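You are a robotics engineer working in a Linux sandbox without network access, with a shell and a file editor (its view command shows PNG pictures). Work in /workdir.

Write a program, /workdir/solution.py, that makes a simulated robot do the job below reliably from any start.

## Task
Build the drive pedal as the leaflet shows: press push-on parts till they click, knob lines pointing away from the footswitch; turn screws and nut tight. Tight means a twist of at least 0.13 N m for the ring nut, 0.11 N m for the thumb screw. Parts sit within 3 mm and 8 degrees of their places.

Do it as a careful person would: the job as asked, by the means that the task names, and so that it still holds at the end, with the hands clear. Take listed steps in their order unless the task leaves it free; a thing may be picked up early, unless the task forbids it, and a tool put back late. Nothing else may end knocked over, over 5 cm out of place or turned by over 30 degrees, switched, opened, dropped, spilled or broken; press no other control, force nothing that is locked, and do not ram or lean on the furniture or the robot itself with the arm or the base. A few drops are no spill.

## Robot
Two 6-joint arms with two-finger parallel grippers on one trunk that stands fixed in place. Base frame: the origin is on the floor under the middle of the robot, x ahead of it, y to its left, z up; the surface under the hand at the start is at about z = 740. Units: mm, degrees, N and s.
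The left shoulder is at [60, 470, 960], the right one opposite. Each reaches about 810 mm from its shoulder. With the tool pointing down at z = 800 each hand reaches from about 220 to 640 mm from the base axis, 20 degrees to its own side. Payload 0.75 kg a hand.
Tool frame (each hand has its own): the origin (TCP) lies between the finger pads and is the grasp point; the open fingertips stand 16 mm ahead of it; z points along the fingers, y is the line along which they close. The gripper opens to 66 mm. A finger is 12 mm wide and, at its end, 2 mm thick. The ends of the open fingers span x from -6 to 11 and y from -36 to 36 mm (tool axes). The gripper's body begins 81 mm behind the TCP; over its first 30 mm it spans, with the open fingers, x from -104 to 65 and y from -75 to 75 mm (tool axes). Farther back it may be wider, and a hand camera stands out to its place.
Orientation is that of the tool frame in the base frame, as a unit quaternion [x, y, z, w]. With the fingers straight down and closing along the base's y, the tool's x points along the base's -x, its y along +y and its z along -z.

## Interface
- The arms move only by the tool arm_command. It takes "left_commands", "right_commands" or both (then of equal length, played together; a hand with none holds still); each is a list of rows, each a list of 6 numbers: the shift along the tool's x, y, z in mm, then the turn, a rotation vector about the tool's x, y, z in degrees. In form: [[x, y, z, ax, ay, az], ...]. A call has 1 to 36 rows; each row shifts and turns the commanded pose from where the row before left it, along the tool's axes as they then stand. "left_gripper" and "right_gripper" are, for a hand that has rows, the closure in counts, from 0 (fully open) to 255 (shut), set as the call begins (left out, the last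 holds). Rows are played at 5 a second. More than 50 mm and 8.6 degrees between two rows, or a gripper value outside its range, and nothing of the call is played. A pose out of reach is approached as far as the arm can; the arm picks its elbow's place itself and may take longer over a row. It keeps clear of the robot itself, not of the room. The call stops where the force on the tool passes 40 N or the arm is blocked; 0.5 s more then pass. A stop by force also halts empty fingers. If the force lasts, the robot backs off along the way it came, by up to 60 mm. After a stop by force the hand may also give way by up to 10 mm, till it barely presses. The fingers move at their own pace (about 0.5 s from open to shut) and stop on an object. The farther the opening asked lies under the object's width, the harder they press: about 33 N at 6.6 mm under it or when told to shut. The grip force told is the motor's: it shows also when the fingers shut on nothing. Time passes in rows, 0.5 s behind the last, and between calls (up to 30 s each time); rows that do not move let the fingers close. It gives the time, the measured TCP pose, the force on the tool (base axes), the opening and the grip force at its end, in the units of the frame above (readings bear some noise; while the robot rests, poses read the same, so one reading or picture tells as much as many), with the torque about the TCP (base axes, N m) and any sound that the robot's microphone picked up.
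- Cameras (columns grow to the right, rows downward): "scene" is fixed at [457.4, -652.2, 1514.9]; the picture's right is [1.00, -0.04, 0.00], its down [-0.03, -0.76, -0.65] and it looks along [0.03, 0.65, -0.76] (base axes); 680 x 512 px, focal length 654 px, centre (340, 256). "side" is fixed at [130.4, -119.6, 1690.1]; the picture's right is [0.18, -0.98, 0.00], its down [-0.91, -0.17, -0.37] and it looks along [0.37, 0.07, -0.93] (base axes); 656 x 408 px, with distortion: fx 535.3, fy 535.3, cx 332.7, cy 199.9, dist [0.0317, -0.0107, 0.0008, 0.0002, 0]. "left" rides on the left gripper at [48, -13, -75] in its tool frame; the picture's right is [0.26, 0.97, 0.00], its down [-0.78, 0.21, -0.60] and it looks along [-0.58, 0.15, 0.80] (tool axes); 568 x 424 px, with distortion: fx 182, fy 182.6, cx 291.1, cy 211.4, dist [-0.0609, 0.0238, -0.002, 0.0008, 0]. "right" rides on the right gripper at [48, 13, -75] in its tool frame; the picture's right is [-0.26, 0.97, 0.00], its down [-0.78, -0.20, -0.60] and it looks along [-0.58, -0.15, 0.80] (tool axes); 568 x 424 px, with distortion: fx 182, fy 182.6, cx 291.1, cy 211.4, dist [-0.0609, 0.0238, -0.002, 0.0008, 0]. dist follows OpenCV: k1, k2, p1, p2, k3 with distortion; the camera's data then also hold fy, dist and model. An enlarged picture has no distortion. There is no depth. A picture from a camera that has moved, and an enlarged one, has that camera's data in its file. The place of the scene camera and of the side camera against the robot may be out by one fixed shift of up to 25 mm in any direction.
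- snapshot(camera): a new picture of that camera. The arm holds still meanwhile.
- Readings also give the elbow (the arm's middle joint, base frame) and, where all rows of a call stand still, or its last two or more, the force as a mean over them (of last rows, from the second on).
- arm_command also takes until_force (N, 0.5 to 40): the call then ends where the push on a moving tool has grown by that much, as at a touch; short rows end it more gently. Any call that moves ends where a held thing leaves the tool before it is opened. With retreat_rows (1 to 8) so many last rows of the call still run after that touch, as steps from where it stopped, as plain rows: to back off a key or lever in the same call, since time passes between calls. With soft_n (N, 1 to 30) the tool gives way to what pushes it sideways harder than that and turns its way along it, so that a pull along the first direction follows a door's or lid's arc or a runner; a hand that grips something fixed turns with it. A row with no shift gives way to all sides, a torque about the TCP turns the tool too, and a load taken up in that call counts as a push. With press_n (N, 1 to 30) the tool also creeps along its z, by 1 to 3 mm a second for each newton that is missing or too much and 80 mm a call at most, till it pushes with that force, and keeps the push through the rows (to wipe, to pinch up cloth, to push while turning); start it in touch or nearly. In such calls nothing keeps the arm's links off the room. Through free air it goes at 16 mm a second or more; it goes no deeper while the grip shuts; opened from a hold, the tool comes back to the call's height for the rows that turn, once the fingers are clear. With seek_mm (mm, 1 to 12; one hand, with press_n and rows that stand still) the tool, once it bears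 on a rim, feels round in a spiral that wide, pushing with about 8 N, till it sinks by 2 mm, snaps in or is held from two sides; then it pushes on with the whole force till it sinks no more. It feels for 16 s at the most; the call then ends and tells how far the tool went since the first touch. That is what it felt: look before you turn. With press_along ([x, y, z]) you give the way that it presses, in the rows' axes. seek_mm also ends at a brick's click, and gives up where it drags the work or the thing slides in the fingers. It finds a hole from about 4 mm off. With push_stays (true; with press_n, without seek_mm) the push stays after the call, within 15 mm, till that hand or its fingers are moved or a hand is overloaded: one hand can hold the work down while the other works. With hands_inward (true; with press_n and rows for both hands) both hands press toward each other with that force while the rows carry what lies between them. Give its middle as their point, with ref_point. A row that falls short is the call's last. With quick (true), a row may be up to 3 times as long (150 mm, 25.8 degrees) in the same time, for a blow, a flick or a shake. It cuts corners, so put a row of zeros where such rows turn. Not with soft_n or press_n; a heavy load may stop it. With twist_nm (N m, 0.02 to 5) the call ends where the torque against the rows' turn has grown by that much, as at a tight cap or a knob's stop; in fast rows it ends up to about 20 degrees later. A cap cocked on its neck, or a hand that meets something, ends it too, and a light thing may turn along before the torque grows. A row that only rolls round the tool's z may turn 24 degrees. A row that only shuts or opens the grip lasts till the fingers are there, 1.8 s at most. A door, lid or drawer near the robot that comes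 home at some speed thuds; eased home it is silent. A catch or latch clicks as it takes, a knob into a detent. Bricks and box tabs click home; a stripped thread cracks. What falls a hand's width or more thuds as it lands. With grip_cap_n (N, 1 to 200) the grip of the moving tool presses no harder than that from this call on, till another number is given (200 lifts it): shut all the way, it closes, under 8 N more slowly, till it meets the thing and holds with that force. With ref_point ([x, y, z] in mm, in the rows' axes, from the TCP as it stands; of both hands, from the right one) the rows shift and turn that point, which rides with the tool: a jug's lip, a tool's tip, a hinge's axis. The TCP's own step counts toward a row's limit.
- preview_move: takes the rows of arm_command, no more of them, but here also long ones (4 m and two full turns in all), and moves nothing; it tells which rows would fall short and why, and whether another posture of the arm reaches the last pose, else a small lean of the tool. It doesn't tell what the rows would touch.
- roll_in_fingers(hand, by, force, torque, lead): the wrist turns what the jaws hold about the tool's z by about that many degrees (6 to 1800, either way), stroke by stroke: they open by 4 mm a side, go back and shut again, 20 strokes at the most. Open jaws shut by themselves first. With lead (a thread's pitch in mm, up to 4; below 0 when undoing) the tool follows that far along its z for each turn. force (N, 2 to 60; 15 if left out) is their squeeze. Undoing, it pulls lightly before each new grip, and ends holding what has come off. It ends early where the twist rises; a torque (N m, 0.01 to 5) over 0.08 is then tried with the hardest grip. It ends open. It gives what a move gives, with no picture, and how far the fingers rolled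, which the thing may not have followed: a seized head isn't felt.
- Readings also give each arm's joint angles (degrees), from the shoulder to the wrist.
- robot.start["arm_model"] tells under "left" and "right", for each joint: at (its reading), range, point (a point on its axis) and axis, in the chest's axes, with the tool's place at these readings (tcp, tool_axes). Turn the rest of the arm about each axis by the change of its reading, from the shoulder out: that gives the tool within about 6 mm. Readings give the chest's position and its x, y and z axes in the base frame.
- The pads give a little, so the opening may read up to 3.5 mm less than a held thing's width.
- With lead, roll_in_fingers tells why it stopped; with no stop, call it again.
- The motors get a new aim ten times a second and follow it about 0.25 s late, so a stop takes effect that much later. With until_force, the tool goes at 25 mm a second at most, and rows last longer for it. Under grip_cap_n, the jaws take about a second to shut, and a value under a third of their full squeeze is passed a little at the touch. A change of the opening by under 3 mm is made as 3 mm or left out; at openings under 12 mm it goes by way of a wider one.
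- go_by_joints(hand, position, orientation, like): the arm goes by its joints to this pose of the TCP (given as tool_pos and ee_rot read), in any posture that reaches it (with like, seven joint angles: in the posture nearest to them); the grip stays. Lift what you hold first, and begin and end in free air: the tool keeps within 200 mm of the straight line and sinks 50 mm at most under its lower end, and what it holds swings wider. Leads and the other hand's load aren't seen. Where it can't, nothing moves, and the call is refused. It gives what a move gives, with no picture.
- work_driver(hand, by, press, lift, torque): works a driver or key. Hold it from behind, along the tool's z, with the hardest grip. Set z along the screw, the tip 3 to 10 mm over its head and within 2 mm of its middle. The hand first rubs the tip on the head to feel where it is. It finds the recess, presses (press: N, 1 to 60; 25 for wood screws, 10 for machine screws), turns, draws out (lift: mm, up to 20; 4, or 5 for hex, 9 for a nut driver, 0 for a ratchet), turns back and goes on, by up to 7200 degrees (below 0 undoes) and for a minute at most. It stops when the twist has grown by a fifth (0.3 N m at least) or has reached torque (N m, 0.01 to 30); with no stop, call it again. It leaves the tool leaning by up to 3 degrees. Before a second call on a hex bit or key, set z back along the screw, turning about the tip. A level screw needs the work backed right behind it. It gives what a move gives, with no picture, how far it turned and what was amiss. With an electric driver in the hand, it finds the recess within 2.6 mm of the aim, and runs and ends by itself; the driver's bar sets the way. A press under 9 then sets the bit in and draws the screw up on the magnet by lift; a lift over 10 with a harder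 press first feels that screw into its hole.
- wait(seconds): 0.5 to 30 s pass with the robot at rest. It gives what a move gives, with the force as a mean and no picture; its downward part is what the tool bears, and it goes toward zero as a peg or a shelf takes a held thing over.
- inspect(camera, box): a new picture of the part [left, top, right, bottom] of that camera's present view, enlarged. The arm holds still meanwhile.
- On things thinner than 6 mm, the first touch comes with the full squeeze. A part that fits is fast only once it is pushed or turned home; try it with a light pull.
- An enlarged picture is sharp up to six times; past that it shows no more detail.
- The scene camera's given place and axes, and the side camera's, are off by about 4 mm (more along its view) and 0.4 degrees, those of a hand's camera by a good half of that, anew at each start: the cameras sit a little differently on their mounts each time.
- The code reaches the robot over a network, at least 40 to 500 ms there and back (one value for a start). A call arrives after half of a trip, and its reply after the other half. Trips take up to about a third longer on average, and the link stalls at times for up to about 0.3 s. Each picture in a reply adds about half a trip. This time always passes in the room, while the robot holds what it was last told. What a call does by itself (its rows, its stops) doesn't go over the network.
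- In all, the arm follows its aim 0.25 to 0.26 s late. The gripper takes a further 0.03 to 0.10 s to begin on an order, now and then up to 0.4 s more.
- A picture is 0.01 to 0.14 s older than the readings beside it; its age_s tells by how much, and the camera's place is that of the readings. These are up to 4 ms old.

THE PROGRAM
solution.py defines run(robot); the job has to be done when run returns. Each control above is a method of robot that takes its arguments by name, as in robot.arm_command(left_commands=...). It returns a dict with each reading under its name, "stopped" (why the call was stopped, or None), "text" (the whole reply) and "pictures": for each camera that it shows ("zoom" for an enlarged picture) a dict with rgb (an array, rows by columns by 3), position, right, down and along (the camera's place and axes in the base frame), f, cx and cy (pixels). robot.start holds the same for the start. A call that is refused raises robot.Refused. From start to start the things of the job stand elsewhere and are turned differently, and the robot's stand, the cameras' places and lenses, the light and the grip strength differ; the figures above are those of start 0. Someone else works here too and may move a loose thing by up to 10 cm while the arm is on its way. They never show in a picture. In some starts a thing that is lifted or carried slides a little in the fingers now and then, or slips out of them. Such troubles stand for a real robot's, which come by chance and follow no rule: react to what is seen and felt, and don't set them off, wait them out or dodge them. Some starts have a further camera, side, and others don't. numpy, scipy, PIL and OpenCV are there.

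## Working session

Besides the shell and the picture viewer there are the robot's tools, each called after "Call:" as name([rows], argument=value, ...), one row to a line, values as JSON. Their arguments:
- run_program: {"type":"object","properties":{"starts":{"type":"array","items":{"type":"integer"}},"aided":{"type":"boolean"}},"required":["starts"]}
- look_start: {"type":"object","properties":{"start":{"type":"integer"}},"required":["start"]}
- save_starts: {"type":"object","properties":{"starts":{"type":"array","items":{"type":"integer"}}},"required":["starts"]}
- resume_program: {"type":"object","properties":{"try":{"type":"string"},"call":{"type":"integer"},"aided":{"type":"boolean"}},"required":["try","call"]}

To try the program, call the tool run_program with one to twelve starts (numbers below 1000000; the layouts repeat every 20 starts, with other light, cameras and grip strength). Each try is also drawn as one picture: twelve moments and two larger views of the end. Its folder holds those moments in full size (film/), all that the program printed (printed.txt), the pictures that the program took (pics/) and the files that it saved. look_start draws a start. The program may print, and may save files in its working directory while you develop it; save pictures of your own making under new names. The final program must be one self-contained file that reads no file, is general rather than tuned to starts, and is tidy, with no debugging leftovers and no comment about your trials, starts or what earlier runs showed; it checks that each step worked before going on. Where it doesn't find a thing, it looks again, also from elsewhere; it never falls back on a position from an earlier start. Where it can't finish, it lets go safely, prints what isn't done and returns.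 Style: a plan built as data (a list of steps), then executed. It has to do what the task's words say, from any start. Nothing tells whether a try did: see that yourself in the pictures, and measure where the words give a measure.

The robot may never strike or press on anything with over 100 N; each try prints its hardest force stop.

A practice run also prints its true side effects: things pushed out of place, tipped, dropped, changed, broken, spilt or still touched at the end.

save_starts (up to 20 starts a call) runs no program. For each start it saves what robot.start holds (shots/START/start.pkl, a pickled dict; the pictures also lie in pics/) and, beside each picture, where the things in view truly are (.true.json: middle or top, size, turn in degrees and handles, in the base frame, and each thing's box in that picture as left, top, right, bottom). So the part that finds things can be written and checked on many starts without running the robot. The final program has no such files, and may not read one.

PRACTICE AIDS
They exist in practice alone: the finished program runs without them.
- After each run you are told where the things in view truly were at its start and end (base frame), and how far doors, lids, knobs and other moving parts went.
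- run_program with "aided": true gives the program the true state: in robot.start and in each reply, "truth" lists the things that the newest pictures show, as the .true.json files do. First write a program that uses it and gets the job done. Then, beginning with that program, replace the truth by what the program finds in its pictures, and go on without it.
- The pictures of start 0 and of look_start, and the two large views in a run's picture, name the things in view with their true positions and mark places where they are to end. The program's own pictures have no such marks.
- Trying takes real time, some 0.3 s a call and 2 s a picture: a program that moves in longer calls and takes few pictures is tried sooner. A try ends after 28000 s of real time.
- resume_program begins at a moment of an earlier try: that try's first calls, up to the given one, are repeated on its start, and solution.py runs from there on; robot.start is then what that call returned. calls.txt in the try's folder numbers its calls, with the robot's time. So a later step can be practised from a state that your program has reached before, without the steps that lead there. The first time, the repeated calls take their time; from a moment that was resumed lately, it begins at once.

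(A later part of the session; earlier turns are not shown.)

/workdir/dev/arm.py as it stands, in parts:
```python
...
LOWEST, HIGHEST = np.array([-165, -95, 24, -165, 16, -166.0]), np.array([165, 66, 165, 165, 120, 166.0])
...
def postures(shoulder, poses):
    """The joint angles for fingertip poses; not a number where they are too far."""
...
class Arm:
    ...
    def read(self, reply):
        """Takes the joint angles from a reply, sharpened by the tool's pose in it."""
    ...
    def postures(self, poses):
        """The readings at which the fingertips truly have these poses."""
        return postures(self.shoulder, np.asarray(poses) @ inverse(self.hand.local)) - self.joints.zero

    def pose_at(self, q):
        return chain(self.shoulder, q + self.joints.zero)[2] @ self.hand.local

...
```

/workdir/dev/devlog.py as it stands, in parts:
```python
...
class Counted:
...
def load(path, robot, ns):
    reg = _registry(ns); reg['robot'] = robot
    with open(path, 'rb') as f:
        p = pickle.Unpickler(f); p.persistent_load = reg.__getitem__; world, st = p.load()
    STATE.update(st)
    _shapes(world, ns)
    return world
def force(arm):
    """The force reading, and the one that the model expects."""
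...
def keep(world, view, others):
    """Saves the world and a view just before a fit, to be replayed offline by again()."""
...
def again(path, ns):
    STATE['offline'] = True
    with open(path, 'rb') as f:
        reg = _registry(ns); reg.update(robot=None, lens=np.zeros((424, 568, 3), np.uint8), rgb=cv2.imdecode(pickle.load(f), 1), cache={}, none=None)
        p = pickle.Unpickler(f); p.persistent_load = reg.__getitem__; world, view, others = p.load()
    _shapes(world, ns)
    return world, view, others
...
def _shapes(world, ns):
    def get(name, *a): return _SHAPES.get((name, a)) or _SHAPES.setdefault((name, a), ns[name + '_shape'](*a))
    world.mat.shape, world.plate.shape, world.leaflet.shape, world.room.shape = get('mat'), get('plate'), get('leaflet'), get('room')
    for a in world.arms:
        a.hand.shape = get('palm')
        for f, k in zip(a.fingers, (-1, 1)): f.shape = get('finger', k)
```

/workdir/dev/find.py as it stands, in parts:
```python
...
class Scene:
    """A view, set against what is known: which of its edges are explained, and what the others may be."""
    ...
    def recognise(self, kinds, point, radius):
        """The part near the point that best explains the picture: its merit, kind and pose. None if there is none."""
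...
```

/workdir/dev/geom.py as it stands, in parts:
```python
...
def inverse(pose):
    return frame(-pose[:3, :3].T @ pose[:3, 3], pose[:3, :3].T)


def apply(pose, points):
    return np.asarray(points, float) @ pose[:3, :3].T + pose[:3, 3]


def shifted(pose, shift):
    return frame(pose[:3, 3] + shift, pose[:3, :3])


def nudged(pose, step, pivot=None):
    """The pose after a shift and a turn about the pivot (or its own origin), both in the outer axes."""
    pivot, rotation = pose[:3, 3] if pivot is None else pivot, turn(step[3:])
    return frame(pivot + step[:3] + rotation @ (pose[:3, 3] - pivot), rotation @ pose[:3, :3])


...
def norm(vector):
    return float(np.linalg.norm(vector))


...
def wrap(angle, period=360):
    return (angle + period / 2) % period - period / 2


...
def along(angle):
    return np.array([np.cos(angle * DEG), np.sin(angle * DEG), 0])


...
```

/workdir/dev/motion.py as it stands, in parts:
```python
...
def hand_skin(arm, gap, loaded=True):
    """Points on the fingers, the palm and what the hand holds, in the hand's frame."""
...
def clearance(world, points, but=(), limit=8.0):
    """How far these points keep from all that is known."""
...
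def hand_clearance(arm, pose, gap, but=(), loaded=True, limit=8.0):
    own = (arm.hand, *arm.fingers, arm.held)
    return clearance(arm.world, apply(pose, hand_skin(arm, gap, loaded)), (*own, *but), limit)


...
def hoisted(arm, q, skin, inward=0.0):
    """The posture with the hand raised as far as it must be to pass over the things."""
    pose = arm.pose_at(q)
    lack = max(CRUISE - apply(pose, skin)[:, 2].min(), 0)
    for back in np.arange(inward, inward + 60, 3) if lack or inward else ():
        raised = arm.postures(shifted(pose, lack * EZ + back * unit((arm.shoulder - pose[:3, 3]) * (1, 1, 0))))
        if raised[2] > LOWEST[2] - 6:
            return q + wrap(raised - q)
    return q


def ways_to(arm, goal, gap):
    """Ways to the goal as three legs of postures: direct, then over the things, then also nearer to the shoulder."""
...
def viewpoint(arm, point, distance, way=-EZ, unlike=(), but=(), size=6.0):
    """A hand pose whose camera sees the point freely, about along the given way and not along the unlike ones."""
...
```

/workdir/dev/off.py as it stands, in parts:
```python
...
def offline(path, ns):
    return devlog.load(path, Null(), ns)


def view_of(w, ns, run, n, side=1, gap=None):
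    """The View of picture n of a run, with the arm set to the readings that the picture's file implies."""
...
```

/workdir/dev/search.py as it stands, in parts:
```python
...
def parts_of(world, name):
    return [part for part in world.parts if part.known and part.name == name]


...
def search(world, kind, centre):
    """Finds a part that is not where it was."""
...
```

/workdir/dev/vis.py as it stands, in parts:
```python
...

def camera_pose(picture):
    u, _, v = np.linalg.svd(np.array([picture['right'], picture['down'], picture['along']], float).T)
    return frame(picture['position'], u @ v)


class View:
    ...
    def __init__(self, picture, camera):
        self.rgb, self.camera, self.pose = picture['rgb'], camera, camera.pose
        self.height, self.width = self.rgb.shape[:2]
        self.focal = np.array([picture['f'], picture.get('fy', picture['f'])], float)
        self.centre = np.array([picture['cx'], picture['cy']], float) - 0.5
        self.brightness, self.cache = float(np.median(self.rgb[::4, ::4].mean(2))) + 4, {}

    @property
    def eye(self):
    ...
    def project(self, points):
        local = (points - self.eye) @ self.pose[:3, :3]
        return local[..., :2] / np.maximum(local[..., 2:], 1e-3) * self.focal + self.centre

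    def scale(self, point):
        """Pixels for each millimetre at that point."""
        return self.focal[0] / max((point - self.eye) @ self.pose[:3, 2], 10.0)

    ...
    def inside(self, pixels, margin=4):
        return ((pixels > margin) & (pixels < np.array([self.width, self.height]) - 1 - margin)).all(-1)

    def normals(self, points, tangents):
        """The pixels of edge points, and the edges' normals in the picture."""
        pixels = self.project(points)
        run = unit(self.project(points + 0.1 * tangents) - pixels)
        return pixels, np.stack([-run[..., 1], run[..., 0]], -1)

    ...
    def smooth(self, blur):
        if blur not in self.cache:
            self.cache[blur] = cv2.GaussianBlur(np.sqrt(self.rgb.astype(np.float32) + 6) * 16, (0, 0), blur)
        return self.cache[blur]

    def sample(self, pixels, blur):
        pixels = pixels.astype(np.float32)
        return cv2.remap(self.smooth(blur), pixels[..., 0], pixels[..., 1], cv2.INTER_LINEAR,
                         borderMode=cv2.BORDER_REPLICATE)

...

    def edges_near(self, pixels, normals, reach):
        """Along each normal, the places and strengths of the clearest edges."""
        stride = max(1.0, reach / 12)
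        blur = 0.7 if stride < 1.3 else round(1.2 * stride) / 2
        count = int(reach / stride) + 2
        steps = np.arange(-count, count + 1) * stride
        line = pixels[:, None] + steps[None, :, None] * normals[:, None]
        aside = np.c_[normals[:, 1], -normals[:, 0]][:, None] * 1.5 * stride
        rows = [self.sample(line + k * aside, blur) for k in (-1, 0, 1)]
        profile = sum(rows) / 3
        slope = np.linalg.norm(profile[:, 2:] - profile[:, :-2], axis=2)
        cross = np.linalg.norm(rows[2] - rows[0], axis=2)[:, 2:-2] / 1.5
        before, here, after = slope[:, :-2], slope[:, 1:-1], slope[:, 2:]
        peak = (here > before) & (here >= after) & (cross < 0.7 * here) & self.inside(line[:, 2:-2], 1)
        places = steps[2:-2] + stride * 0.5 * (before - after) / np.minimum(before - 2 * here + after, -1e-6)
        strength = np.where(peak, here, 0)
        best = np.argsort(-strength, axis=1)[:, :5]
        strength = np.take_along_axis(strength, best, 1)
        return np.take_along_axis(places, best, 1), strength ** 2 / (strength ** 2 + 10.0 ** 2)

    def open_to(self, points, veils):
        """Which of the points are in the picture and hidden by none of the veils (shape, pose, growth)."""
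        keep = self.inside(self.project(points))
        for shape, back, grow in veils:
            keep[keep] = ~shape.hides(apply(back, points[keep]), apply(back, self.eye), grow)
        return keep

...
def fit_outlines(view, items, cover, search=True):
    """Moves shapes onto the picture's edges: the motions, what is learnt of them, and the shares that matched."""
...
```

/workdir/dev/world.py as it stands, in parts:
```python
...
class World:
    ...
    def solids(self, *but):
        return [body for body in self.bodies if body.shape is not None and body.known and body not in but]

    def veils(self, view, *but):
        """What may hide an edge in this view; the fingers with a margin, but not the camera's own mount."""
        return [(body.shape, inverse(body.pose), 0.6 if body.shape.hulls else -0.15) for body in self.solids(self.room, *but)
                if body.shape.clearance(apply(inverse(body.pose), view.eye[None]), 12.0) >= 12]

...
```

Call:
run_program(starts=[20,26,31,33])

```text
start 20: the program ran to its end; ended at 572 s after 205 calls; force stops 0; side effects: none; picture: runs/034_start20/film.png
truly, at the start (base frame, mm): block battery middle [395.0, 115.0, 753.0], turned -48.0 degrees; circuit board middle [530.0, 126.0, 781.0], turned -90.0 degrees; pedal shell middle [530.0, 40.0, 766.0], turned -90.0 degrees; nylon washer middle [545.0, -150.0, 758.0], turned -90.0 degrees; transistor middle [543.0, -234.0, 753.0], turned -134.0 degrees; transistor middle [674.0, -280.0, 745.0], turned -11.0 degrees; transistor middle [559.0, -125.0, 753.0], turned 75.0 degrees; blue capacitor middle [533.0, -165.0, 754.0], turned -156.0 degrees; yellow capacitor middle [615.0, -282.0, 766.0], turned -90.0 degrees; red lamp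 middle [585.0, -308.0, 753.0], turned 54.0 degrees; ring nut middle [545.0, -205.0, 761.0], turned -90.0 degrees; footswitch cap middle [402.0, -141.0, 751.0], turned 76.0 degrees; pointer knob middle [509.0, -202.0, 757.0], turned -177.0 degrees; pointer knob middle [424.0, -260.0, 757.0], turned 173.0 degrees; pointer knob middle [465.0, -331.0, 757.0], turned -53.0 degrees; thumb screw middle [587.0, -227.0, 757.0], turned 125.0 degrees
truly, at the end (base frame, mm): block battery middle [395.0, 115.0, 753.0], turned -48.0 degrees; circuit board middle [530.0, 126.0, 781.0], turned -90.0 degrees; pedal shell middle [530.0, 40.0, 766.0], turned -90.0 degrees; nylon washer middle [545.0, -150.0, 758.0], turned -90.0 degrees; transistor middle [543.0, -234.0, 753.0], turned -134.0 degrees; transistor middle [674.0, -280.0, 745.0], turned -11.0 degrees; transistor middle [559.0, -125.0, 753.0], turned 75.0 degrees; blue capacitor middle [533.0, -165.0, 754.0], turned -156.0 degrees; yellow capacitor middle [615.0, -282.0, 766.0], turned -90.0 degrees; red lamp middle [585.0, -308.0, 753.0], turned 54.0 degrees; ring nut middle [545.0, -205.0, 761.0], turned -90.0 degrees; footswitch cap middle [402.0, -141.0, 751.0], turned 76.0 degrees; pointer knob middle [509.0, -202.0, 757.0], turned -177.0 degrees; pointer knob middle [424.0, -260.0, 757.0], turned 173.0 degrees; pointer knob middle [465.0, -331.0, 757.0], turned -53.0 degrees; thumb screw middle [587.0, -227.0, 757.0], turned 125.0 degrees

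start 26: the program ran to its end; ended at 635 s after 213 calls; force stops 0; side effects: none; picture: runs/034_start26/film.png
truly, at the start (base frame, mm): block battery middle [434.0, 240.0, 757.0], turned -23.0 degrees; circuit board middle [554.0, 190.0, 780.0], turned 98.0 degrees; pedal shell middle [530.0, 90.0, 766.0], turned -90.0 degrees; nylon washer middle [545.0, -100.0, 758.0], turned -90.0 degrees; transistor middle [641.0, -75.0, 754.0], turned -47.0 degrees; transistor middle [586.0, -78.0, 754.0], turned -65.0 degrees; transistor middle [684.0, -219.0, 745.0], turned 133.0 degrees; blue capacitor middle [523.0, -114.0, 754.0], turned -47.0 degrees; yellow capacitor middle [615.0, -232.0, 766.0], turned -90.0 degrees; red lamp middle [615.0, -270.0, 770.0], turned -90.0 degrees; ring nut middle [545.0, -155.0, 761.0], turned -90.0 degrees; footswitch cap middle [408.0, -152.0, 751.0], turned -122.0 degrees; pointer knob middle [482.0, -88.0, 757.0], turned 123.0 degrees; pointer knob middle [402.0, -194.0, 749.0], turned -89.0 degrees; pointer knob middle [495.0, -267.0, 757.0], turned 89.0 degrees; thumb screw middle [545.0, -213.0, 765.0], turned -90.0 degrees
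truly, at the end (base frame, mm): block battery middle [434.0, 240.0, 757.0], turned -23.0 degrees; circuit board middle [554.0, 190.0, 780.0], turned 98.0 degrees; pedal shell middle [530.0, 90.0, 766.0], turned -90.0 degrees; nylon washer middle [545.0, -100.0, 758.0], turned -90.0 degrees; transistor middle [641.0, -75.0, 754.0], turned -47.0 degrees; transistor middle [586.0, -78.0, 754.0], turned -65.0 degrees; transistor middle [684.0, -219.0, 745.0], turned 133.0 degrees; blue capacitor middle [523.0, -114.0, 754.0], turned -47.0 degrees; yellow capacitor middle [615.0, -232.0, 766.0], turned -90.0 degrees; red lamp middle [615.0, -270.0, 770.0], turned -90.0 degrees; ring nut middle [545.0, -155.0, 761.0], turned -90.0 degrees; footswitch cap middle [408.0, -152.0, 751.0], turned -122.0 degrees; pointer knob middle [482.0, -88.0, 757.0], turned 123.0 degrees; pointer knob middle [319.0, -171.0, 749.0], turned -101.0 degrees; pointer knob middle [495.0, -267.0, 757.0], turned 89.0 degrees; thumb screw middle [545.0, -213.0, 765.0], turned -90.0 degrees

start 31: the program ran to its end; ended at 538 s after 177 calls; force stops 0; side effects: none; picture: runs/034_start31/film.png
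truly, at the start (base frame, mm): block battery middle [424.0, 192.0, 757.0], turned -92.0 degrees; circuit board middle [530.0, 126.0, 781.0], turned -90.0 degrees; pedal shell middle [530.0, 40.0, 766.0], turned -90.0 degrees; nylon washer middle [545.0, -150.0, 758.0], turned -90.0 degrees; transistor middle [591.0, -276.0, 753.0], turned 6.0 degrees; transistor middle [655.0, -146.0, 745.0], turned -173.0 degrees; transistor middle [589.0, -119.0, 753.0], turned 60.0 degrees; blue capacitor middle [683.0, -260.0, 745.0], turned 72.0 degrees; yellow capacitor middle [615.0, -282.0, 766.0], turned -90.0 degrees; red lamp middle [615.0, -320.0, 770.0], turned -90.0 degrees; ring nut middle [545.0, -205.0, 761.0], turned -90.0 degrees; footswitch cap middle [425.0, -163.0, 755.0], turned -66.0 degrees; pointer knob middle [396.0, -121.0, 749.0], turned 89.0 degrees; pointer knob middle [434.0, -308.0, 757.0], turned -122.0 degrees; pointer knob middle [438.0, -416.0, 748.0], turned 148.0 degrees; thumb screw middle [675.0, -214.0, 748.0], turned -140.0 degrees
truly, at the end (base frame, mm): block battery middle [424.0, 192.0, 757.0], turned -92.0 degrees; circuit board middle [530.0, 126.0, 781.0], turned -90.0 degrees; pedal shell middle [530.0, 40.0, 766.0], turned -90.0 degrees; nylon washer middle [545.0, -150.0, 758.0], turned -90.0 degrees; transistor middle [591.0, -276.0, 753.0], turned 6.0 degrees; transistor middle [655.0, -146.0, 745.0], turned -173.0 degrees; transistor middle [589.0, -119.0, 753.0], turned 60.0 degrees; blue capacitor middle [683.0, -260.0, 745.0], turned 72.0 degrees; yellow capacitor middle [615.0, -282.0, 766.0], turned -90.0 degrees; red lamp middle [615.0, -320.0, 770.0], turned -90.0 degrees; ring nut middle [545.0, -205.0, 761.0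], turned -90.0 degrees; footswitch cap middle [425.0, -163.0, 755.0], turned -66.0 degrees; pointer knob middle [396.0, -121.0, 749.0], turned 89.0 degrees; pointer knob middle [434.0, -308.0, 757.0], turned -122.0 degrees; pointer knob middle [438.0, -416.0, 748.0], turned 148.0 degrees; thumb screw middle [675.0, -214.0, 748.0], turned -140.0 degrees

start 33: the program ran to its end; ended at 798 s after 241 calls; force stops 0; side effects: none; picture: runs/034_start33/film.png
truly, at the start (base frame, mm): block battery middle [405.0, 161.0, 755.0], turned -140.0 degrees; circuit board middle [518.0, 159.0, 779.0], turned 81.0 degrees; pedal shell middle [530.0, 40.0, 766.0], turned -90.0 degrees; nylon washer middle [545.0, -150.0, 758.0], turned -90.0 degrees; transistor middle [540.0, -173.0, 753.0], turned -6.0 degrees; transistor middle [575.0, -279.0, 753.0], turned -26.0 degrees; transistor middle [692.0, -245.0, 745.0], turned 47.0 degrees; blue capacitor middle [597.0, -174.0, 754.0], turned -2.0 degrees; yellow capacitor middle [653.0, -338.0, 745.0], turned 165.0 degrees; red lamp middle [615.0, -320.0, 770.0], turned -90.0 degrees; ring nut middle [545.0, -205.0, 761.0], turned -90.0 degrees; footswitch cap middle [339.0, -108.0, 746.0], turned -18.0 degrees; pointer knob middle [448.0, -144.0, 757.0], turned 68.0 degrees; pointer knob middle [448.0, -258.0, 757.0], turned -139.0 degrees; pointer knob middle [394.0, -317.0, 749.0], turned -89.0 degrees; thumb screw middle [646.0, -189.0, 757.0], turned -134.0 degrees
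truly, at the end (base frame, mm): block battery middle [405.0, 161.0, 755.0], turned -140.0 degrees; circuit board middle [518.0, 159.0, 779.0], turned 81.0 degrees; pedal shell middle [530.0, 40.0, 766.0], turned -90.0 degrees; nylon washer middle [545.0, -150.0, 758.0], turned -90.0 degrees; transistor middle [540.0, -173.0, 753.0], turned -6.0 degrees; transistor middle [575.0, -279.0, 753.0], turned -26.0 degrees; transistor middle [692.0, -245.0, 745.0], turned 47.0 degrees; blue capacitor middle [597.0, -174.0, 754.0], turned -2.0 degrees; yellow capacitor middle [653.0, -338.0, 745.0], turned 165.0 degrees; red lamp middle [615.0, -320.0, 770.0], turned -90.0 degrees; ring nut middle [545.0, -205.0, 761.0], turned -90.0 degrees; footswitch cap middle [339.0, -108.0, 746.0], turned -18.0 degrees; pointer knob middle [448.0, -144.0, 757.0], turned 68.0 degrees; pointer knob middle [448.0, -258.0, 757.0], turned -139.0 degrees; pointer knob middle [394.0, -317.0, 749.0], turned -89.0 degrees; thumb screw middle [646.0, -189.0, 757.0], turned -134.0 degrees
```

```bash
cd /workdir && cat > tools/mkset.py <<'E'
import sys; sys.path.insert(0,'/workdir/dev')
import build as M, devlog, glob, os, re, pickle, copy
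from build import *
os.chdir('/workdir/view')
out=[]
for run in sorted(glob.glob('/workdir/runs/034_*')):
    groups={}
    for l in open(run+'/log.txt'):
        m=re.search(r'\] v(\d+) \w SET (.*) (\d+)$',l)
        if m: groups.setdefault(m[3],[]).append(f'{run}/k{int(m[1]):04d}.pkl')
    for key,files in groups.items():
        L=[devlog.again(f,vars(M)) for f in files]
        kind=L[0][2][0].kind; starts=[L[0][2][0].pose]
        for w,v,(p,) in L:
            p.known=False
            r=Scene(w,v).recognise([kind],p.middle,14)
            if r: starts.append(r[2])
        best=(0,None)
        for pose in starts:
            for rep in range(2):
              cover=np.diag(np.square([1.5,1.5,2,4,4,4])); ms=[]; own=[]
              for w,v,(p,) in L:
                piv=apply(pose,kind.shape.middle); extra=np.diag(np.square([.4,.4,.4,.5,.5,.5]))
                st,le,m=fit_outlines(v,[(kind.shape,pose,piv,w.veils(v,p))],cover+extra)
                own.append(nudged(pose,st,piv)); ms.append(m[0])
                g=cover@np.linalg.solve(cover+extra,st); pose=nudged(pose,g,piv)
                cover=cover-cover@le@np.linalg.solve(np.eye(6)+(cover+extra)@le,cover)
            if np.mean(ms)>best[0]: best=np.mean(ms),own,ms,pose
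        if best[1] is None: continue
        print(run[-2:],kind.name,np.round(best[2],2),apply(best[3],kind.shape.middle).round(1),flush=True)
        out+=[(f,o,kind.name) for f,o in zip(files,best[1])]
pickle.dump(out,open('/workdir/view/set.pkl','wb'))
E
time python3 tools/mkset.py 2>&1 | cut -c1-90
```

```text
20 knob [0.6  0.45 0.59] [ 463.5 -331.9  757. ]
20 yellow capacitor [0.82 0.76 0.79] [ 613.2 -283.5  768.9]
20 nut [0.72 0.74 0.72] [ 544.2 -206.7  761.6]
20 knob [0.65 0.62 0.68] [ 507.8 -203.1  757.2]
20 screw [0.62 0.75 0.68] [ 543.8 -308.5  766.1]
20 knob [0.67 0.69 0.61] [ 423.2 -260.7  756.9]
20 washer [0.85 0.76 0.67] [ 544.7 -151.2  758.4]
20 battery [0.84 0.67 0.62] [395.5 115.5 751.1]
20 lamp [0.66 0.66 0.64] [ 584.  -309.   754.8]
20 blue capacitor [0.71 0.63 0.71] [ 532.3 -166.9  755.6]
20 screw [0.65 0.68 0.74] [ 586.1 -228.6  756.6]
20 cap [0.6  0.54 0.78] [ 401.1 -141.4  751.4]
20 transistor [0.66 0.61 0.56 0.61 0.69] [ 557.7 -126.8  754.6]
20 transistor [0.62 0.62 0.72 0.61 0.63] [ 672.9 -282.5  745.5]
20 transistor [0.72 0.64 0.58 0.62 0.62] [ 541.5 -234.6  754.8]
26 yellow capacitor [0.78 0.79 0.73] [ 607.3 -236.2  769.4]
26 screw [0.62 0.49 0.67] [ 537.6 -215.2  766.2]
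26 lamp [0.65 0.69 0.73] [ 607.5 -273.2  773.8]
26 knob [0.75 0.56 0.39] [ 393.5 -195.6  748.2]
26 nut [0.74 0.79 0.63] [ 537.9 -157.6  762.1]
26 washer [0.93 0.77 0.77] [ 538.9 -102.5  758.8]
26 cap [0.79 0.67 0.72] [ 402.4 -153.5  750.4]
26 knob [0.64 0.6  0.57] [476.1 -90.7 757.1]
26 battery [0.67 0.71 0.7 ] [430.7 238.6 754. ]
26 blue capacitor [0.73 0.63 0.62] [ 516.3 -116.7  755.8]
26 knob [0.64 0.54 0.58] [ 487.6 -269.4  757.4]
26 screw [0.79 0.67 0.69] [ 559.2 -280.3  758.3]
26 transistor [0.53 0.56 0.65 0.51 0.6 ] [ 676.5 -222.9  746.3]
26 transistor [0.52 0.59 0.51 0.5  0.57] [579.7 -81.6 755.2]
26 transistor [0.57 0.61 0.67 0.54 0.61] [634.1 -78.9 755.1]
31 knob [0.62 0.61 0.62] [ 440.1 -415.2  748.6]
31 nut [0.91 0.72 0.66] [ 548.1 -204.9  762.2]
31 knob [0.65 0.63 0.57] [ 436.6 -307.2  756.9]
31 knob [0.55 0.58 0.64] [ 399.8 -120.2  749.4]
31 cap [0.91 0.81 0.81] [ 428.1 -162.1  756. ]
31 washer [0.96 0.75 0.75] [ 548.3 -149.4  758.6]
31 battery [0.78 0.67 0.54] [427.6 193.1 754.9]
31 screw [0.68 0.59 0.61] [ 573.  -278.3  754.9]
31 transistor [0.66 0.63 0.71 0.66 0.66] [ 593.7 -275.4  754.9]
31 transistor [0.7  0.58 0.61 0.69 0.65] [ 657.5 -146.4  745.8]
31 transistor [0.65 0.57 0.71 0.61 0.59] [ 591.8 -118.4  754.5]
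33 knob [0.67 0.65 0.62] [ 444.1 -261.   757. ]
33 cap [0.92 0.73 0.68] [ 336.6 -109.3  746.6]
33 washer [0.92 0.76 0.73] [ 542.2 -154.2  758.6]
33 nut [0.7  0.6  0.63] [ 541.4 -208.7  762.1]
33 screw [0.79 0.57 0.74] [ 642.3 -194.5  757. ]
33 blue capacitor [0.68 0.75 0.67] [ 593.4 -179.4  756.2]
33 battery [0.66 0.67 0.58] [406.8 157.7 752.1]
33 knob [0.64 0.57 0.63] [ 445.6 -147.3  757. ]
33 knob [0.72 0.57 0.57] [ 390.1 -319.4  749. ]
33 yellow capacitor [0.7  0.65 0.76] [ 648.1 -343.9  746.9]
33 screw [0.64 0.64 0.63] [ 541.1 -311.9  765.8]
33 transistor [0.67 0.51 0.59 0.53 0.61] [ 570.7 -283.8  755.2]
33 transistor [0.58 0.69 0.59 0.65 0.55] [ 688.1 -250.6  746.1]
33 transistor [0.67 0.44 0.58 0.67 0.69] [ 537.2 -176.5  755.7]
33 lamp [0.65 0.62 0.63] [ 610.2 -325.   773. ]
real	1m29.455s
user	2m45.702s
sys	0m0.858s
```

```bash
cd /workdir && grep -v '\] v[0-9]' runs/034_start31/log.txt | cut -c1-150 | head -20; grep -c SET runs/034_start*/log.txt; grep -v '\] v[0-9]' runs/034_start{20,26,33}/log.txt | cut -c1-150 | head; grep SET runs/034_start31/log.txt | awk '{print $7,$8,$9}' | uniq -c | tr '\n' ';'; grep 'new ' runs/034_start31/log.txt | cut -c1-100
```

```text
[c91 t258 r300] SAVED found call 91
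[c97 t280 r316] there is no free way
[c97 t280 r316] there is no free way
[c97 t280 r316] there is no free way
[c97 t280 r316] there is no free way
[c97 t280 r317] there is no free way
[c97 t280 r317] there is no free way
[c97 t280 r317] there is no free way
[c97 t280 r317] there is no free way
[c97 t280 r317] there is no free way
[c97 t280 r317] there is no free way
[c97 t280 r317] there is no free way
[c97 t280 r318] there is no free way
runs/034_start20/log.txt:51
runs/034_start26/log.txt:51
runs/034_start31/log.txt:39
runs/034_start33/log.txt:51
runs/034_start20/log.txt:[c99 t271 r311] SAVED found call 99
runs/034_start26/log.txt:[c103 t304 r321] SAVED found call 103
runs/034_start33/log.txt:[c127 t419 r412] SAVED found call 127
      3 knob 2 ;      3 nut 7 ;      3 knob 8 ;      3 knob 9 ;      3 cap 10 ;      3 washer 11 ;      3 battery 12 ;      3 screw 13 ;      5 transistor 14 ;      5 transistor 15 ;      5 transistor 16 ;[c38 t84 r73] v16 r new knob 0.59 [ 440. -416.  748.]
[c40 t89 r79] v18 r new lamp 0.56 [ 617. -320.  773.]
[c44 t99 r91] v21 r new screw 0.60 [ 678. -214.  748.]
[c44 t99 r91] v22 r new yellow capacitor 0.58 [ 618. -283.  766.]
[c44 t99 r92] v23 r new blue capacitor 0.61 [ 686. -261.  745.]
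[c46 t108 r103] v25 r new nut 0.80 [ 548. -204.  761.]
[c48 t118 r119] v27 r new knob 0.60 [ 436. -309.  756.]
[c52 t126 r127] v30 r new knob 0.66 [ 400. -121.  749.]
[c52 t126 r127] v31 r new cap 0.55 [ 428. -163.  755.]
[c54 t131 r133] v33 r new washer 0.98 [ 548. -150.  758.]
[c82 t228 r266] v47 l new battery 0.62 [426. 193. 753.]
[c87 t248 r287] v50 r new screw 0.59 [ 573. -279.  753.]
[c87 t248 r288] v51 r new transistor 0.55 [ 594. -276.  755.]
[c89 t253 r294] v53 r new transistor 0.51 [ 657. -147.  746.]
[c91 t258 r299] v55 r new transistor 0.43 [ 592. -118.  755.]
```

```bash
cd /workdir && grep SET runs/034_start31/log.txt | sed -n 3p; cat > /tmp/t4.py <<'E'
import sys; sys.path.insert(0,'/workdir/dev')
import build as M, devlog, glob
from build import *
f=sorted(glob.glob('/workdir/runs/034_start31/k*.pkl'))
import re
n=int(re.search(r'\] v(\d+)',[l for l in open('/workdir/runs/034_start31/log.txt') if 'SET' in l][2])[1])
w,v,o=devlog.again(f'/workdir/runs/034_start31/k{n:04d}.pkl',vars(M))
arm=w.arms[1]; part=parts_of(w,'lamp')[0]
c,goal=viewpoint(arm,part.middle,125,but=[part])
print(arm.q,arm.pose[:3,3],hand_clearance(arm,arm.pose,arm.gap,limit=30)); print(arm.postures(goal),goal[:3,3])
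for up,across,down in ways_to(arm,goal,arm.gap):
    print(len(up),len(across),len(down),[round(hand_clearance(arm,arm.pose_at(q),arm.gap,limit=12),1) for q in across])
    k=np.argmin([hand_clearance(arm,arm.pose_at(q),arm.gap,limit=12) for q in across]); P=arm.pose_at(across[k]); print(across[k],P[:3,3],P[:3,2])
    for b in w.solids(arm.hand,*arm.fingers):
        c=b.shape.clearance(apply(inverse(b.pose)@P,hand_skin(arm,arm.gap)),12.)
        if c<12: print('   ',b.name,c)
E
python3 /tmp/t4.py
```

```text
[c97 t280 r316] v58 r SET knob 2
[-14.35  22.85 132.96  76.84  44.7  153.72] [ 421.09 -418.12  786.41] 23.67659127016009
[  9.38  41.21  75.88  12.1   55.04 119.62] [ 593.37 -343.3   803.72]
0 14 0 [12, 12, 12, 8.7, 6.8, -0.8, 5.6, 8.2, 12, 12, 12, 12, 12, 12]
[ -5.33  29.83 111.25  52.22  48.63 140.76] [ 482.97 -385.27  787.72] [ 0.15  0.59 -0.79]
    room -0.8187772296187177
```

```bash
cd /workdir && python3 - <<'E'
p='/workdir/dev/motion.py'; s=open(p).read()
s=s.replace("            return q + wrap(raised - q)\n","            return np.clip(q + wrap(raised - q), LOWEST - 4, HIGHEST + 4)\n")
open(p,'w').write(s)
E
python3 /tmp/t4.py | cut -c1-200; cat > tools/bench.py <<'E'
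import sys; sys.path.insert(0,'/workdir/dev')
import build as M, devlog, glob, os, re, pickle, collections, time
from build import *
from multiprocessing import Pool
cv2.setNumThreads(1)
S=pickle.load(open('/workdir/view/set.pkl','rb'))
def one(k):
    f,ref,name=S[k]; w,v,(p,)=devlog.again(f,vars(M)); sh=p.shape; rng=np.random.default_rng(k); veils=w.veils(v,p)
    piv=apply(ref,sh.middle)
    st,le,m0=fit_outlines(v,[(sh,ref,piv,veils)],np.diag(np.square([.3,.3,.3,1,1,1])))
    ref=nudged(ref,st,piv); piv=apply(ref,sh.middle); res=[]
    for t in range(6):
        d=np.array([2.5,2.5,0.7,4,4,6]); pose=nudged(ref,rng.normal(size=6)*d,piv); pv=apply(pose,sh.middle)
        st,le,m=fit_outlines(v,[(sh,pose,pv,veils)],np.diag(np.square([3,3,3,7,7,7])))
        pose=nudged(pose,st,pv)
        ends=p.kind.ends
        err=np.linalg.norm(v.project(apply(pose,ends))-v.project(apply(ref,ends)),axis=1).max()/v.scale(piv)
        res.append((err,m[0]))
    return name,m0[0],res
if __name__=='__main__':
    t=time.time()
    with Pool(2) as P: R=P.map(one,range(len(S)))
    for name in sorted({r[0] for r in R}):
        m0=[r[1] for r in R if r[0]==name]; a=np.array([x for r in R if r[0]==name for x in r[2]]); bad=a[:,0]>1.2
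        print(f'{name:17} right min/10/50 {min(m0):.2f} {np.percentile(m0,10):.2f} {np.median(m0):.2f} | wrong {bad.mean():.2f}', np.percentile(a[bad,1],[50,90,100]).round(2) if bad.any() else '', f'| err50/90 {np.median(a[~bad,0]):.2f} {np.percentile(a[~bad,0],90):.2f}')
    print(time.time()-t)
E
OMP_NUM_THREADS=1 OPENBLAS_NUM_THREADS=1 python3 tools/bench.py
```

```text
[-14.35  22.85 132.96  76.84  44.7  153.72] [ 421.09 -418.12  786.41] 23.67659127016009
[  9.38  41.21  75.88  12.1   55.04 119.62] [ 593.37 -343.3   803.72]
0 14 0 [12, 12, 12, 8.7, 6.8, -0.8, 5.6, 8.2, 12, 12, 12, 12, 12, 12]
[ -5.33  29.83 111.25  52.22  48.63 140.76] [ 482.97 -385.27  787.72] [ 0.15  0.59 -0.79]
    room -0.8187772296187177
5 17 3 [12, 12, 12, 12, 12, 12, 12, 12, 12, 12, 12, 12, 12, 12, 12, 12, 12]
[-14.35   8.54 131.93  62.83  49.45 170.  ] [ 421.26 -418.05  863.31] [ 0.35  0.61 -0.71]
5 20 3 [12, 12, 12, 12, 12, 12, 12, 12, 12, 12, 12, 12, 12, 12, 12, 12, 12, 12, 12, 12]
[-15.43   7.07 134.17  62.81  49.74 168.83] [ 409.59 -420.51  863.28] [ 0.35  0.61 -0.71]
5 25 3 [12, 12, 12, 12, 12, 12, 12, 12, 12, 12, 12, 12, 12, 12, 12, 12, 12, 12, 12, 12, 12, 12, 12, 12, 12]
[-15.54   7.27 133.78  62.56  49.84 169.03] [ 411.09 -421.69  863.4 ] [ 0.35  0.61 -0.71]
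battery           right min/10/50 0.55 0.56 0.68 | wrong 0.11 [0.67 0.81 0.83] | err50/90 0.09 0.86
blue capacitor    right min/10/50 0.61 0.63 0.68 | wrong 0.00  | err50/90 0.05 0.23
cap               right min/10/50 0.57 0.60 0.77 | wrong 0.03 [0.57 0.58 0.58] | err50/90 0.02 0.52
knob              right min/10/50 0.45 0.55 0.62 | wrong 0.02 [0.62 0.62 0.62] | err50/90 0.03 0.42
lamp              right min/10/50 0.62 0.63 0.64 | wrong 0.06 [0.52 0.53 0.54] | err50/90 0.03 0.54
nut               right min/10/50 0.60 0.64 0.71 | wrong 0.01 [0.64 0.64 0.64] | err50/90 0.05 0.43
screw             right min/10/50 0.50 0.62 0.68 | wrong 0.02 [0.56 0.6  0.61] | err50/90 0.05 0.80
transistor        right min/10/50 0.43 0.53 0.62 | wrong 0.00 [0.47 0.47 0.47] | err50/90 0.04 0.43
washer            right min/10/50 0.67 0.73 0.76 | wrong 0.00  | err50/90 0.01 0.02
yellow capacitor  right min/10/50 0.66 0.69 0.76 | wrong 0.07 [0.7  0.72 0.73] | err50/90 0.02 0.06
31.51287293434143
```

```bash
cd /workdir && cp dev/vis.py /tmp/vis_old.py && python3 - <<'E'
import sys; sys.path.insert(0,'/workdir/dev')
import build as M, off, devlog, pickle, os, glob
from build import *
os.makedirs('/workdir/view/extra',exist_ok=True); os.chdir('/workdir/view/extra')
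S=pickle.load(open('/workdir/view/set.pkl','rb'))
for i,n in enumerate((317,319,321)):
    w=off.offline('/workdir/runs/033_start0/s1.state',vars(M))
    v=off.view_of(w,vars(M),'033_start0',n)
    part=min(parts_of(w,'transistor'),key=lambda p:norm(p.middle-(400,-205,754)))
    part.known=False
    m,k,pose=Scene(w,v).recognise([part.kind],part.middle,14); part.known=True
    devlog.STATE['n']=i; devlog.keep(w,v,(part,))
    S+=[(f'/workdir/view/extra/k{i+1:04d}.pkl',pose,'faint')]*4
pickle.dump(S,open('/workdir/view/set.pkl','wb'))
for f,_,_ in S[::40]+S[-1:]:
    w,v,o=devlog.again(f,vars(M)); im=v.smooth(0.7); im=(im[:-2]+im[1:-1]+im[2:])/3
    print(f[-22:],np.median(np.linalg.norm(im[:,2:]-im[:,:-2],axis=2)).round(2),v.brightness)
p='/workdir/dev/vis.py'; s=open(p).read()
a=s.index("    def edges_near"); b=s.index("    def open_to")
s=s[:a]+'''    def edges_near(self, pixels, normals, reach):
        """Along each normal, the places and strengths of the clearest edges; soft ones, as of a gleam, count little."""
        steps = np.arange(-reach - 4, reach + 5)
        line = pixels[:, None] + steps[None, :, None] * normals[:, None]
        aside = np.c_[normals[:, 1], -normals[:, 0]][:, None] * ASIDE
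        rows = [self.sample(line + k * aside, 0.7) for k in (-1, 0, 1)]
        profile = sum(rows) / 3
        slope = np.linalg.norm(profile[:, 2:] - profile[:, :-2], axis=2)
        cross = np.linalg.norm(rows[2] - rows[0], axis=2)[:, 4:-4] / ASIDE
        before, here, after = slope[:, 2:-4], slope[:, 3:-3], slope[:, 4:-2]
        peak = (here > before) & (here >= after) & (cross < 0.7 * here + CR) & self.inside(line[:, 4:-4], 1)
        places = steps[4:-4] + 0.5 * (before - after) / np.minimum(before - 2 * here + after, -1e-6)
        sharp = np.where(peak, here - np.minimum(slope[:, :-6], slope[:, 6:]), 0).clip(0)
        strength = sharp ** 2 / (sharp ** 2 + (SOFT * (here - sharp)) ** 2 + FLOOR ** 2)
        best = np.argsort(-strength, axis=1)[:, :5]
        return np.take_along_axis(places, best, 1), np.take_along_axis(strength, best, 1)

'''+s[b:]
s=s.replace("def camera_pose","import os  # DEV\nASIDE, CR, SOFT, FLOOR = eval(os.environ.get('P', '1.5,0,1,6'))  # DEV\ndef camera_pose")
open(p,'w').write(s)
E
export OMP_NUM_THREADS=1 OPENBLAS_NUM_THREADS=1; cp dev/vis.py /tmp/vis_new.py; cp /tmp/vis_old.py dev/vis.py; python3 tools/bench.py | grep faint; cp /tmp/vis_new.py dev/vis.py; for P in 1.5,0,1,6 2,1,2,4 2,1,1,3; do echo $P; P=$P python3 tools/bench.py; done
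```

```text
/034_start20/k0060.pkl 0.99 96.33333333333333
/034_start20/k0100.pkl 1.25 94.0
/034_start26/k0089.pkl 1.24 118.66666666666667
/034_start31/k0074.pkl 1.8 70.33333333333333
/034_start33/k0091.pkl 2.42 61.0
r/view/extra/k0003.pkl 1.8 80.33333333333333
r/view/extra/k0003.pkl 1.8 80.33333333333333
faint             right min/10/50 0.37 0.37 0.52 | wrong 0.12 [0. 0. 0.] | err50/90 0.02 1.02
1.5,0,1,6
battery           right min/10/50 0.58 0.59 0.67 | wrong 0.12 [0.67 0.82 0.84] | err50/90 0.30 0.71
blue capacitor    right min/10/50 0.62 0.64 0.66 | wrong 0.00  | err50/90 0.04 0.22
cap               right min/10/50 0.57 0.63 0.80 | wrong 0.01 [0.57 0.57 0.57] | err50/90 0.02 0.67
faint             right min/10/50 0.42 0.42 0.53 | wrong 0.12 [0.   0.07 0.35] | err50/90 0.03 1.02
knob              right min/10/50 0.48 0.58 0.64 | wrong 0.01 [0.66 0.66 0.66] | err50/90 0.04 0.44
lamp              right min/10/50 0.62 0.63 0.64 | wrong 0.09 [0.52 0.53 0.54] | err50/90 0.03 0.51
nut               right min/10/50 0.64 0.68 0.75 | wrong 0.00  | err50/90 0.09 0.49
screw             right min/10/50 0.51 0.63 0.68 | wrong 0.02 [0.51 0.52 0.53] | err50/90 0.07 0.67
transistor        right min/10/50 0.46 0.56 0.63 | wrong 0.00  | err50/90 0.04 0.37
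washer            right min/10/50 0.68 0.74 0.78 | wrong 0.00  | err50/90 0.01 0.03
yellow capacitor  right min/10/50 0.66 0.66 0.76 | wrong 0.04 [0.75 0.75 0.75] | err50/90 0.02 0.06
34.58818793296814
2,1,2,4
battery           right min/10/50 0.53 0.59 0.63 | wrong 0.14 [0.64 0.8  0.85] | err50/90 0.10 0.78
blue capacitor    right min/10/50 0.59 0.59 0.67 | wrong 0.00  | err50/90 0.02 0.22
cap               right min/10/50 0.58 0.64 0.80 | wrong 0.00  | err50/90 0.02 0.49
faint             right min/10/50 0.47 0.47 0.54 | wrong 0.10 [0.   0.12 0.29] | err50/90 0.05 1.00
knob              right min/10/50 0.51 0.59 0.65 | wrong 0.02 [0.68 0.68 0.68] | err50/90 0.04 0.44
lamp              right min/10/50 0.58 0.60 0.62 | wrong 0.09 [0.51 0.51 0.52] | err50/90 0.03 0.48
nut               right min/10/50 0.67 0.69 0.76 | wrong 0.00  | err50/90 0.08 0.46
screw             right min/10/50 0.51 0.62 0.67 | wrong 0.02 [0.64 0.65 0.65] | err50/90 0.06 0.68
transistor        right min/10/50 0.46 0.57 0.63 | wrong 0.00  | err50/90 0.03 0.39
washer            right min/10/50 0.68 0.74 0.78 | wrong 0.00  | err50/90 0.01 0.02
yellow capacitor  right min/10/50 0.61 0.62 0.70 | wrong 0.07 [0.76 0.78 0.79] | err50/90 0.01 0.06
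38.088868141174316
2,1,1,3
battery           right min/10/50 0.61 0.63 0.73 | wrong 0.10 [0.74 0.84 0.85] | err50/90 0.29 0.93
blue capacitor    right min/10/50 0.68 0.68 0.73 | wrong 0.00  | err50/90 0.03 0.11
cap               right min/10/50 0.61 0.67 0.82 | wrong 0.01 [0.59 0.59 0.59] | err50/90 0.02 0.47
faint             right min/10/50 0.54 0.54 0.59 | wrong 0.14 [0.   0.42 0.42] | err50/90 0.02 1.06
knob              right min/10/50 0.54 0.61 0.68 | wrong 0.01 [0.7  0.71 0.71] | err50/90 0.04 0.57
lamp              right min/10/50 0.64 0.65 0.69 | wrong 0.07 [0.54 0.56 0.57] | err50/90 0.03 0.51
nut               right min/10/50 0.69 0.70 0.78 | wrong 0.00  | err50/90 0.11 0.55
screw             right min/10/50 0.56 0.66 0.73 | wrong 0.05 [0.58 0.64 0.68] | err50/90 0.06 0.67
transistor        right min/10/50 0.52 0.63 0.68 | wrong 0.00  | err50/90 0.04 0.41
washer            right min/10/50 0.68 0.75 0.79 | wrong 0.00  | err50/90 0.01 0.02
yellow capacitor  right min/10/50 0.69 0.70 0.80 | wrong 0.06 [0.82 0.82 0.82] | err50/90 0.01 0.06
39.81618547439575
```

```bash
cd /workdir && python3 - <<'E'
p='/workdir/tools/bench.py'; s=open(p).read()
s=s.replace("    return name,m0[0],res\n","""    ab=[]
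    for t in range(2):
        pose=shifted(ref,along(rng.uniform(0,360))*(sh.reach+9)); pv=apply(pose,sh.middle)
        st,le,m=fit_outlines(v,[(sh,pose,pv,veils)],np.diag(np.square([1.5,1.5,1.5,4,4,4]))); ab.append(m[0])
    return name,m0[0],res,ab
""")
s=s.replace("{np.percentile(a[~bad,0],90):.2f}')","{np.percentile(a[~bad,0],90):.2f} | absent', np.percentile([r[3] for r in R if r[0]==name],[50,90,100]).round(2))")
open(p,'w').write(s)
p='/workdir/dev/vis.py'; s=open(p).read()
s=s.replace("+ FLOOR ** 2)","+ (FLOOR + GR * self.grain) ** 2)").replace("SOFT, FLOOR = eval(os.environ.get('P', '1.5,0,1,6'))","SOFT, FLOOR, GR = eval(os.environ.get('P', '2,1,1,1.5,1.5'))")
s=s.replace("""mean(2))) + 4, {}
""","""mean(2))) + 4, {}
        self.grain = float(np.median(np.linalg.norm(self.smooth(0.7)[::4, 2::4] - self.smooth(0.7)[::4, :-2:4], axis=2)))
""")
open(p,'w').write(s)
p='/workdir/dev/devlog.py'; s=open(p).read()
s=s.replace("    _shapes(world, ns)\n    return world, view, others","    _shapes(world, ns)\n    pose = view.pose; view = ns['View'](dict(rgb=view.rgb, f=view.focal[0], fy=view.focal[1], cx=view.centre[0] + .5, cy=view.centre[1] + .5), view.camera); view.pose = pose\n    return world, view, others")
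open(p,'w').write(s)
E
export OMP_NUM_THREADS=1 OPENBLAS_NUM_THREADS=1; cp dev/vis.py /tmp/vis_new.py; cp /tmp/vis_old.py dev/vis.py; python3 tools/bench.py | cut -d'|' -f1,4; cp /tmp/vis_new.py dev/vis.py; for P in 2,1,1,1.5,1.3 2,1,1.3,1,2; do echo $P; P=$P python3 tools/bench.py| cut -d'|' -f1,2,4; done
```

```text
battery           right min/10/50 0.55 0.56 0.68 | absent [0.19 0.35 0.46]
blue capacitor    right min/10/50 0.61 0.63 0.68 | absent [0.05 0.16 0.2 ]
cap               right min/10/50 0.57 0.60 0.77 | absent [0.11 0.21 0.32]
faint             right min/10/50 0.37 0.37 0.52 | absent [0.09 0.19 0.33]
knob              right min/10/50 0.45 0.55 0.62 | absent [0.09 0.17 0.46]
lamp              right min/10/50 0.62 0.63 0.64 | absent [0.11 0.2  0.21]
nut               right min/10/50 0.60 0.64 0.71 | absent [0.06 0.09 0.15]
screw             right min/10/50 0.50 0.62 0.68 | absent [0.08 0.18 0.3 ]
transistor        right min/10/50 0.43 0.53 0.62 | absent [0.09 0.22 0.67]
washer            right min/10/50 0.67 0.73 0.76 | absent [0.05 0.1  0.14]
yellow capacitor  right min/10/50 0.66 0.69 0.76 | absent [0.06 0.15 0.27]
45.95911383628845
2,1,1,1.5,1.3
battery           right min/10/50 0.60 0.61 0.71 | wrong 0.12 [0.7  0.84 0.87] | absent [0.22 0.34 0.51]
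blue capacitor    right min/10/50 0.67 0.68 0.74 | wrong 0.02 [0.48 0.48 0.48] | absent [0.09 0.21 0.36]
cap               right min/10/50 0.61 0.67 0.82 | wrong 0.03 [0.59 0.59 0.59] | absent [0.14 0.18 0.3 ]
faint             right min/10/50 0.49 0.49 0.57 | wrong 0.11 [0.   0.12 0.4 ] | absent [0.13 0.2  0.41]
knob              right min/10/50 0.54 0.61 0.69 | wrong 0.01 [0.7 0.7 0.7] | absent [0.13 0.2  0.53]
lamp              right min/10/50 0.65 0.65 0.69 | wrong 0.06 [0.55 0.56 0.56] | absent [0.13 0.23 0.28]
nut               right min/10/50 0.69 0.70 0.78 | wrong 0.01 [0.75 0.75 0.75] | absent [0.1  0.14 0.18]
screw             right min/10/50 0.56 0.66 0.73 | wrong 0.05 [0.59 0.65 0.69] | absent [0.11 0.2  0.36]
transistor        right min/10/50 0.53 0.62 0.68 | wrong 0.00  | absent [0.13 0.27 0.76]
washer            right min/10/50 0.68 0.76 0.79 | wrong 0.00  | absent [0.09 0.11 0.16]
yellow capacitor  right min/10/50 0.69 0.70 0.80 | wrong 0.04 [0.81 0.81 0.81] | absent [0.1  0.18 0.31]
42.79627346992493
2,1,1.3,1,2
battery           right min/10/50 0.55 0.59 0.67 | wrong 0.08 [0.73 0.84 0.86] | absent [0.2  0.33 0.5 ]
blue capacitor    right min/10/50 0.65 0.66 0.70 | wrong 0.02 [0.46 0.46 0.46] | absent [0.09 0.19 0.25]
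cap               right min/10/50 0.59 0.66 0.81 | wrong 0.03 [0.58 0.58 0.58] | absent [0.14 0.21 0.36]
faint             right min/10/50 0.45 0.45 0.55 | wrong 0.12 [0.   0.41 0.44] | absent [0.12 0.2  0.3 ]
knob              right min/10/50 0.53 0.60 0.68 | wrong 0.01 [0.69 0.7  0.7 ] | absent [0.12 0.2  0.5 ]
lamp              right min/10/50 0.63 0.64 0.67 | wrong 0.07 [0.54 0.55 0.55] | absent [0.12 0.22 0.24]
nut               right min/10/50 0.68 0.69 0.77 | wrong 0.01 [0.74 0.74 0.74] | absent [0.09 0.14 0.18]
screw             right min/10/50 0.54 0.65 0.71 | wrong 0.04 [0.63 0.67 0.68] | absent [0.1  0.2  0.35]
transistor        right min/10/50 0.51 0.60 0.67 | wrong 0.00  | absent [0.12 0.26 0.71]
washer            right min/10/50 0.68 0.75 0.78 | wrong 0.00  | absent [0.08 0.11 0.14]
yellow capacitor  right min/10/50 0.66 0.67 0.77 | wrong 0.09 [0.79 0.83 0.84] | absent [0.09 0.16 0.28]
38.92041206359863
```

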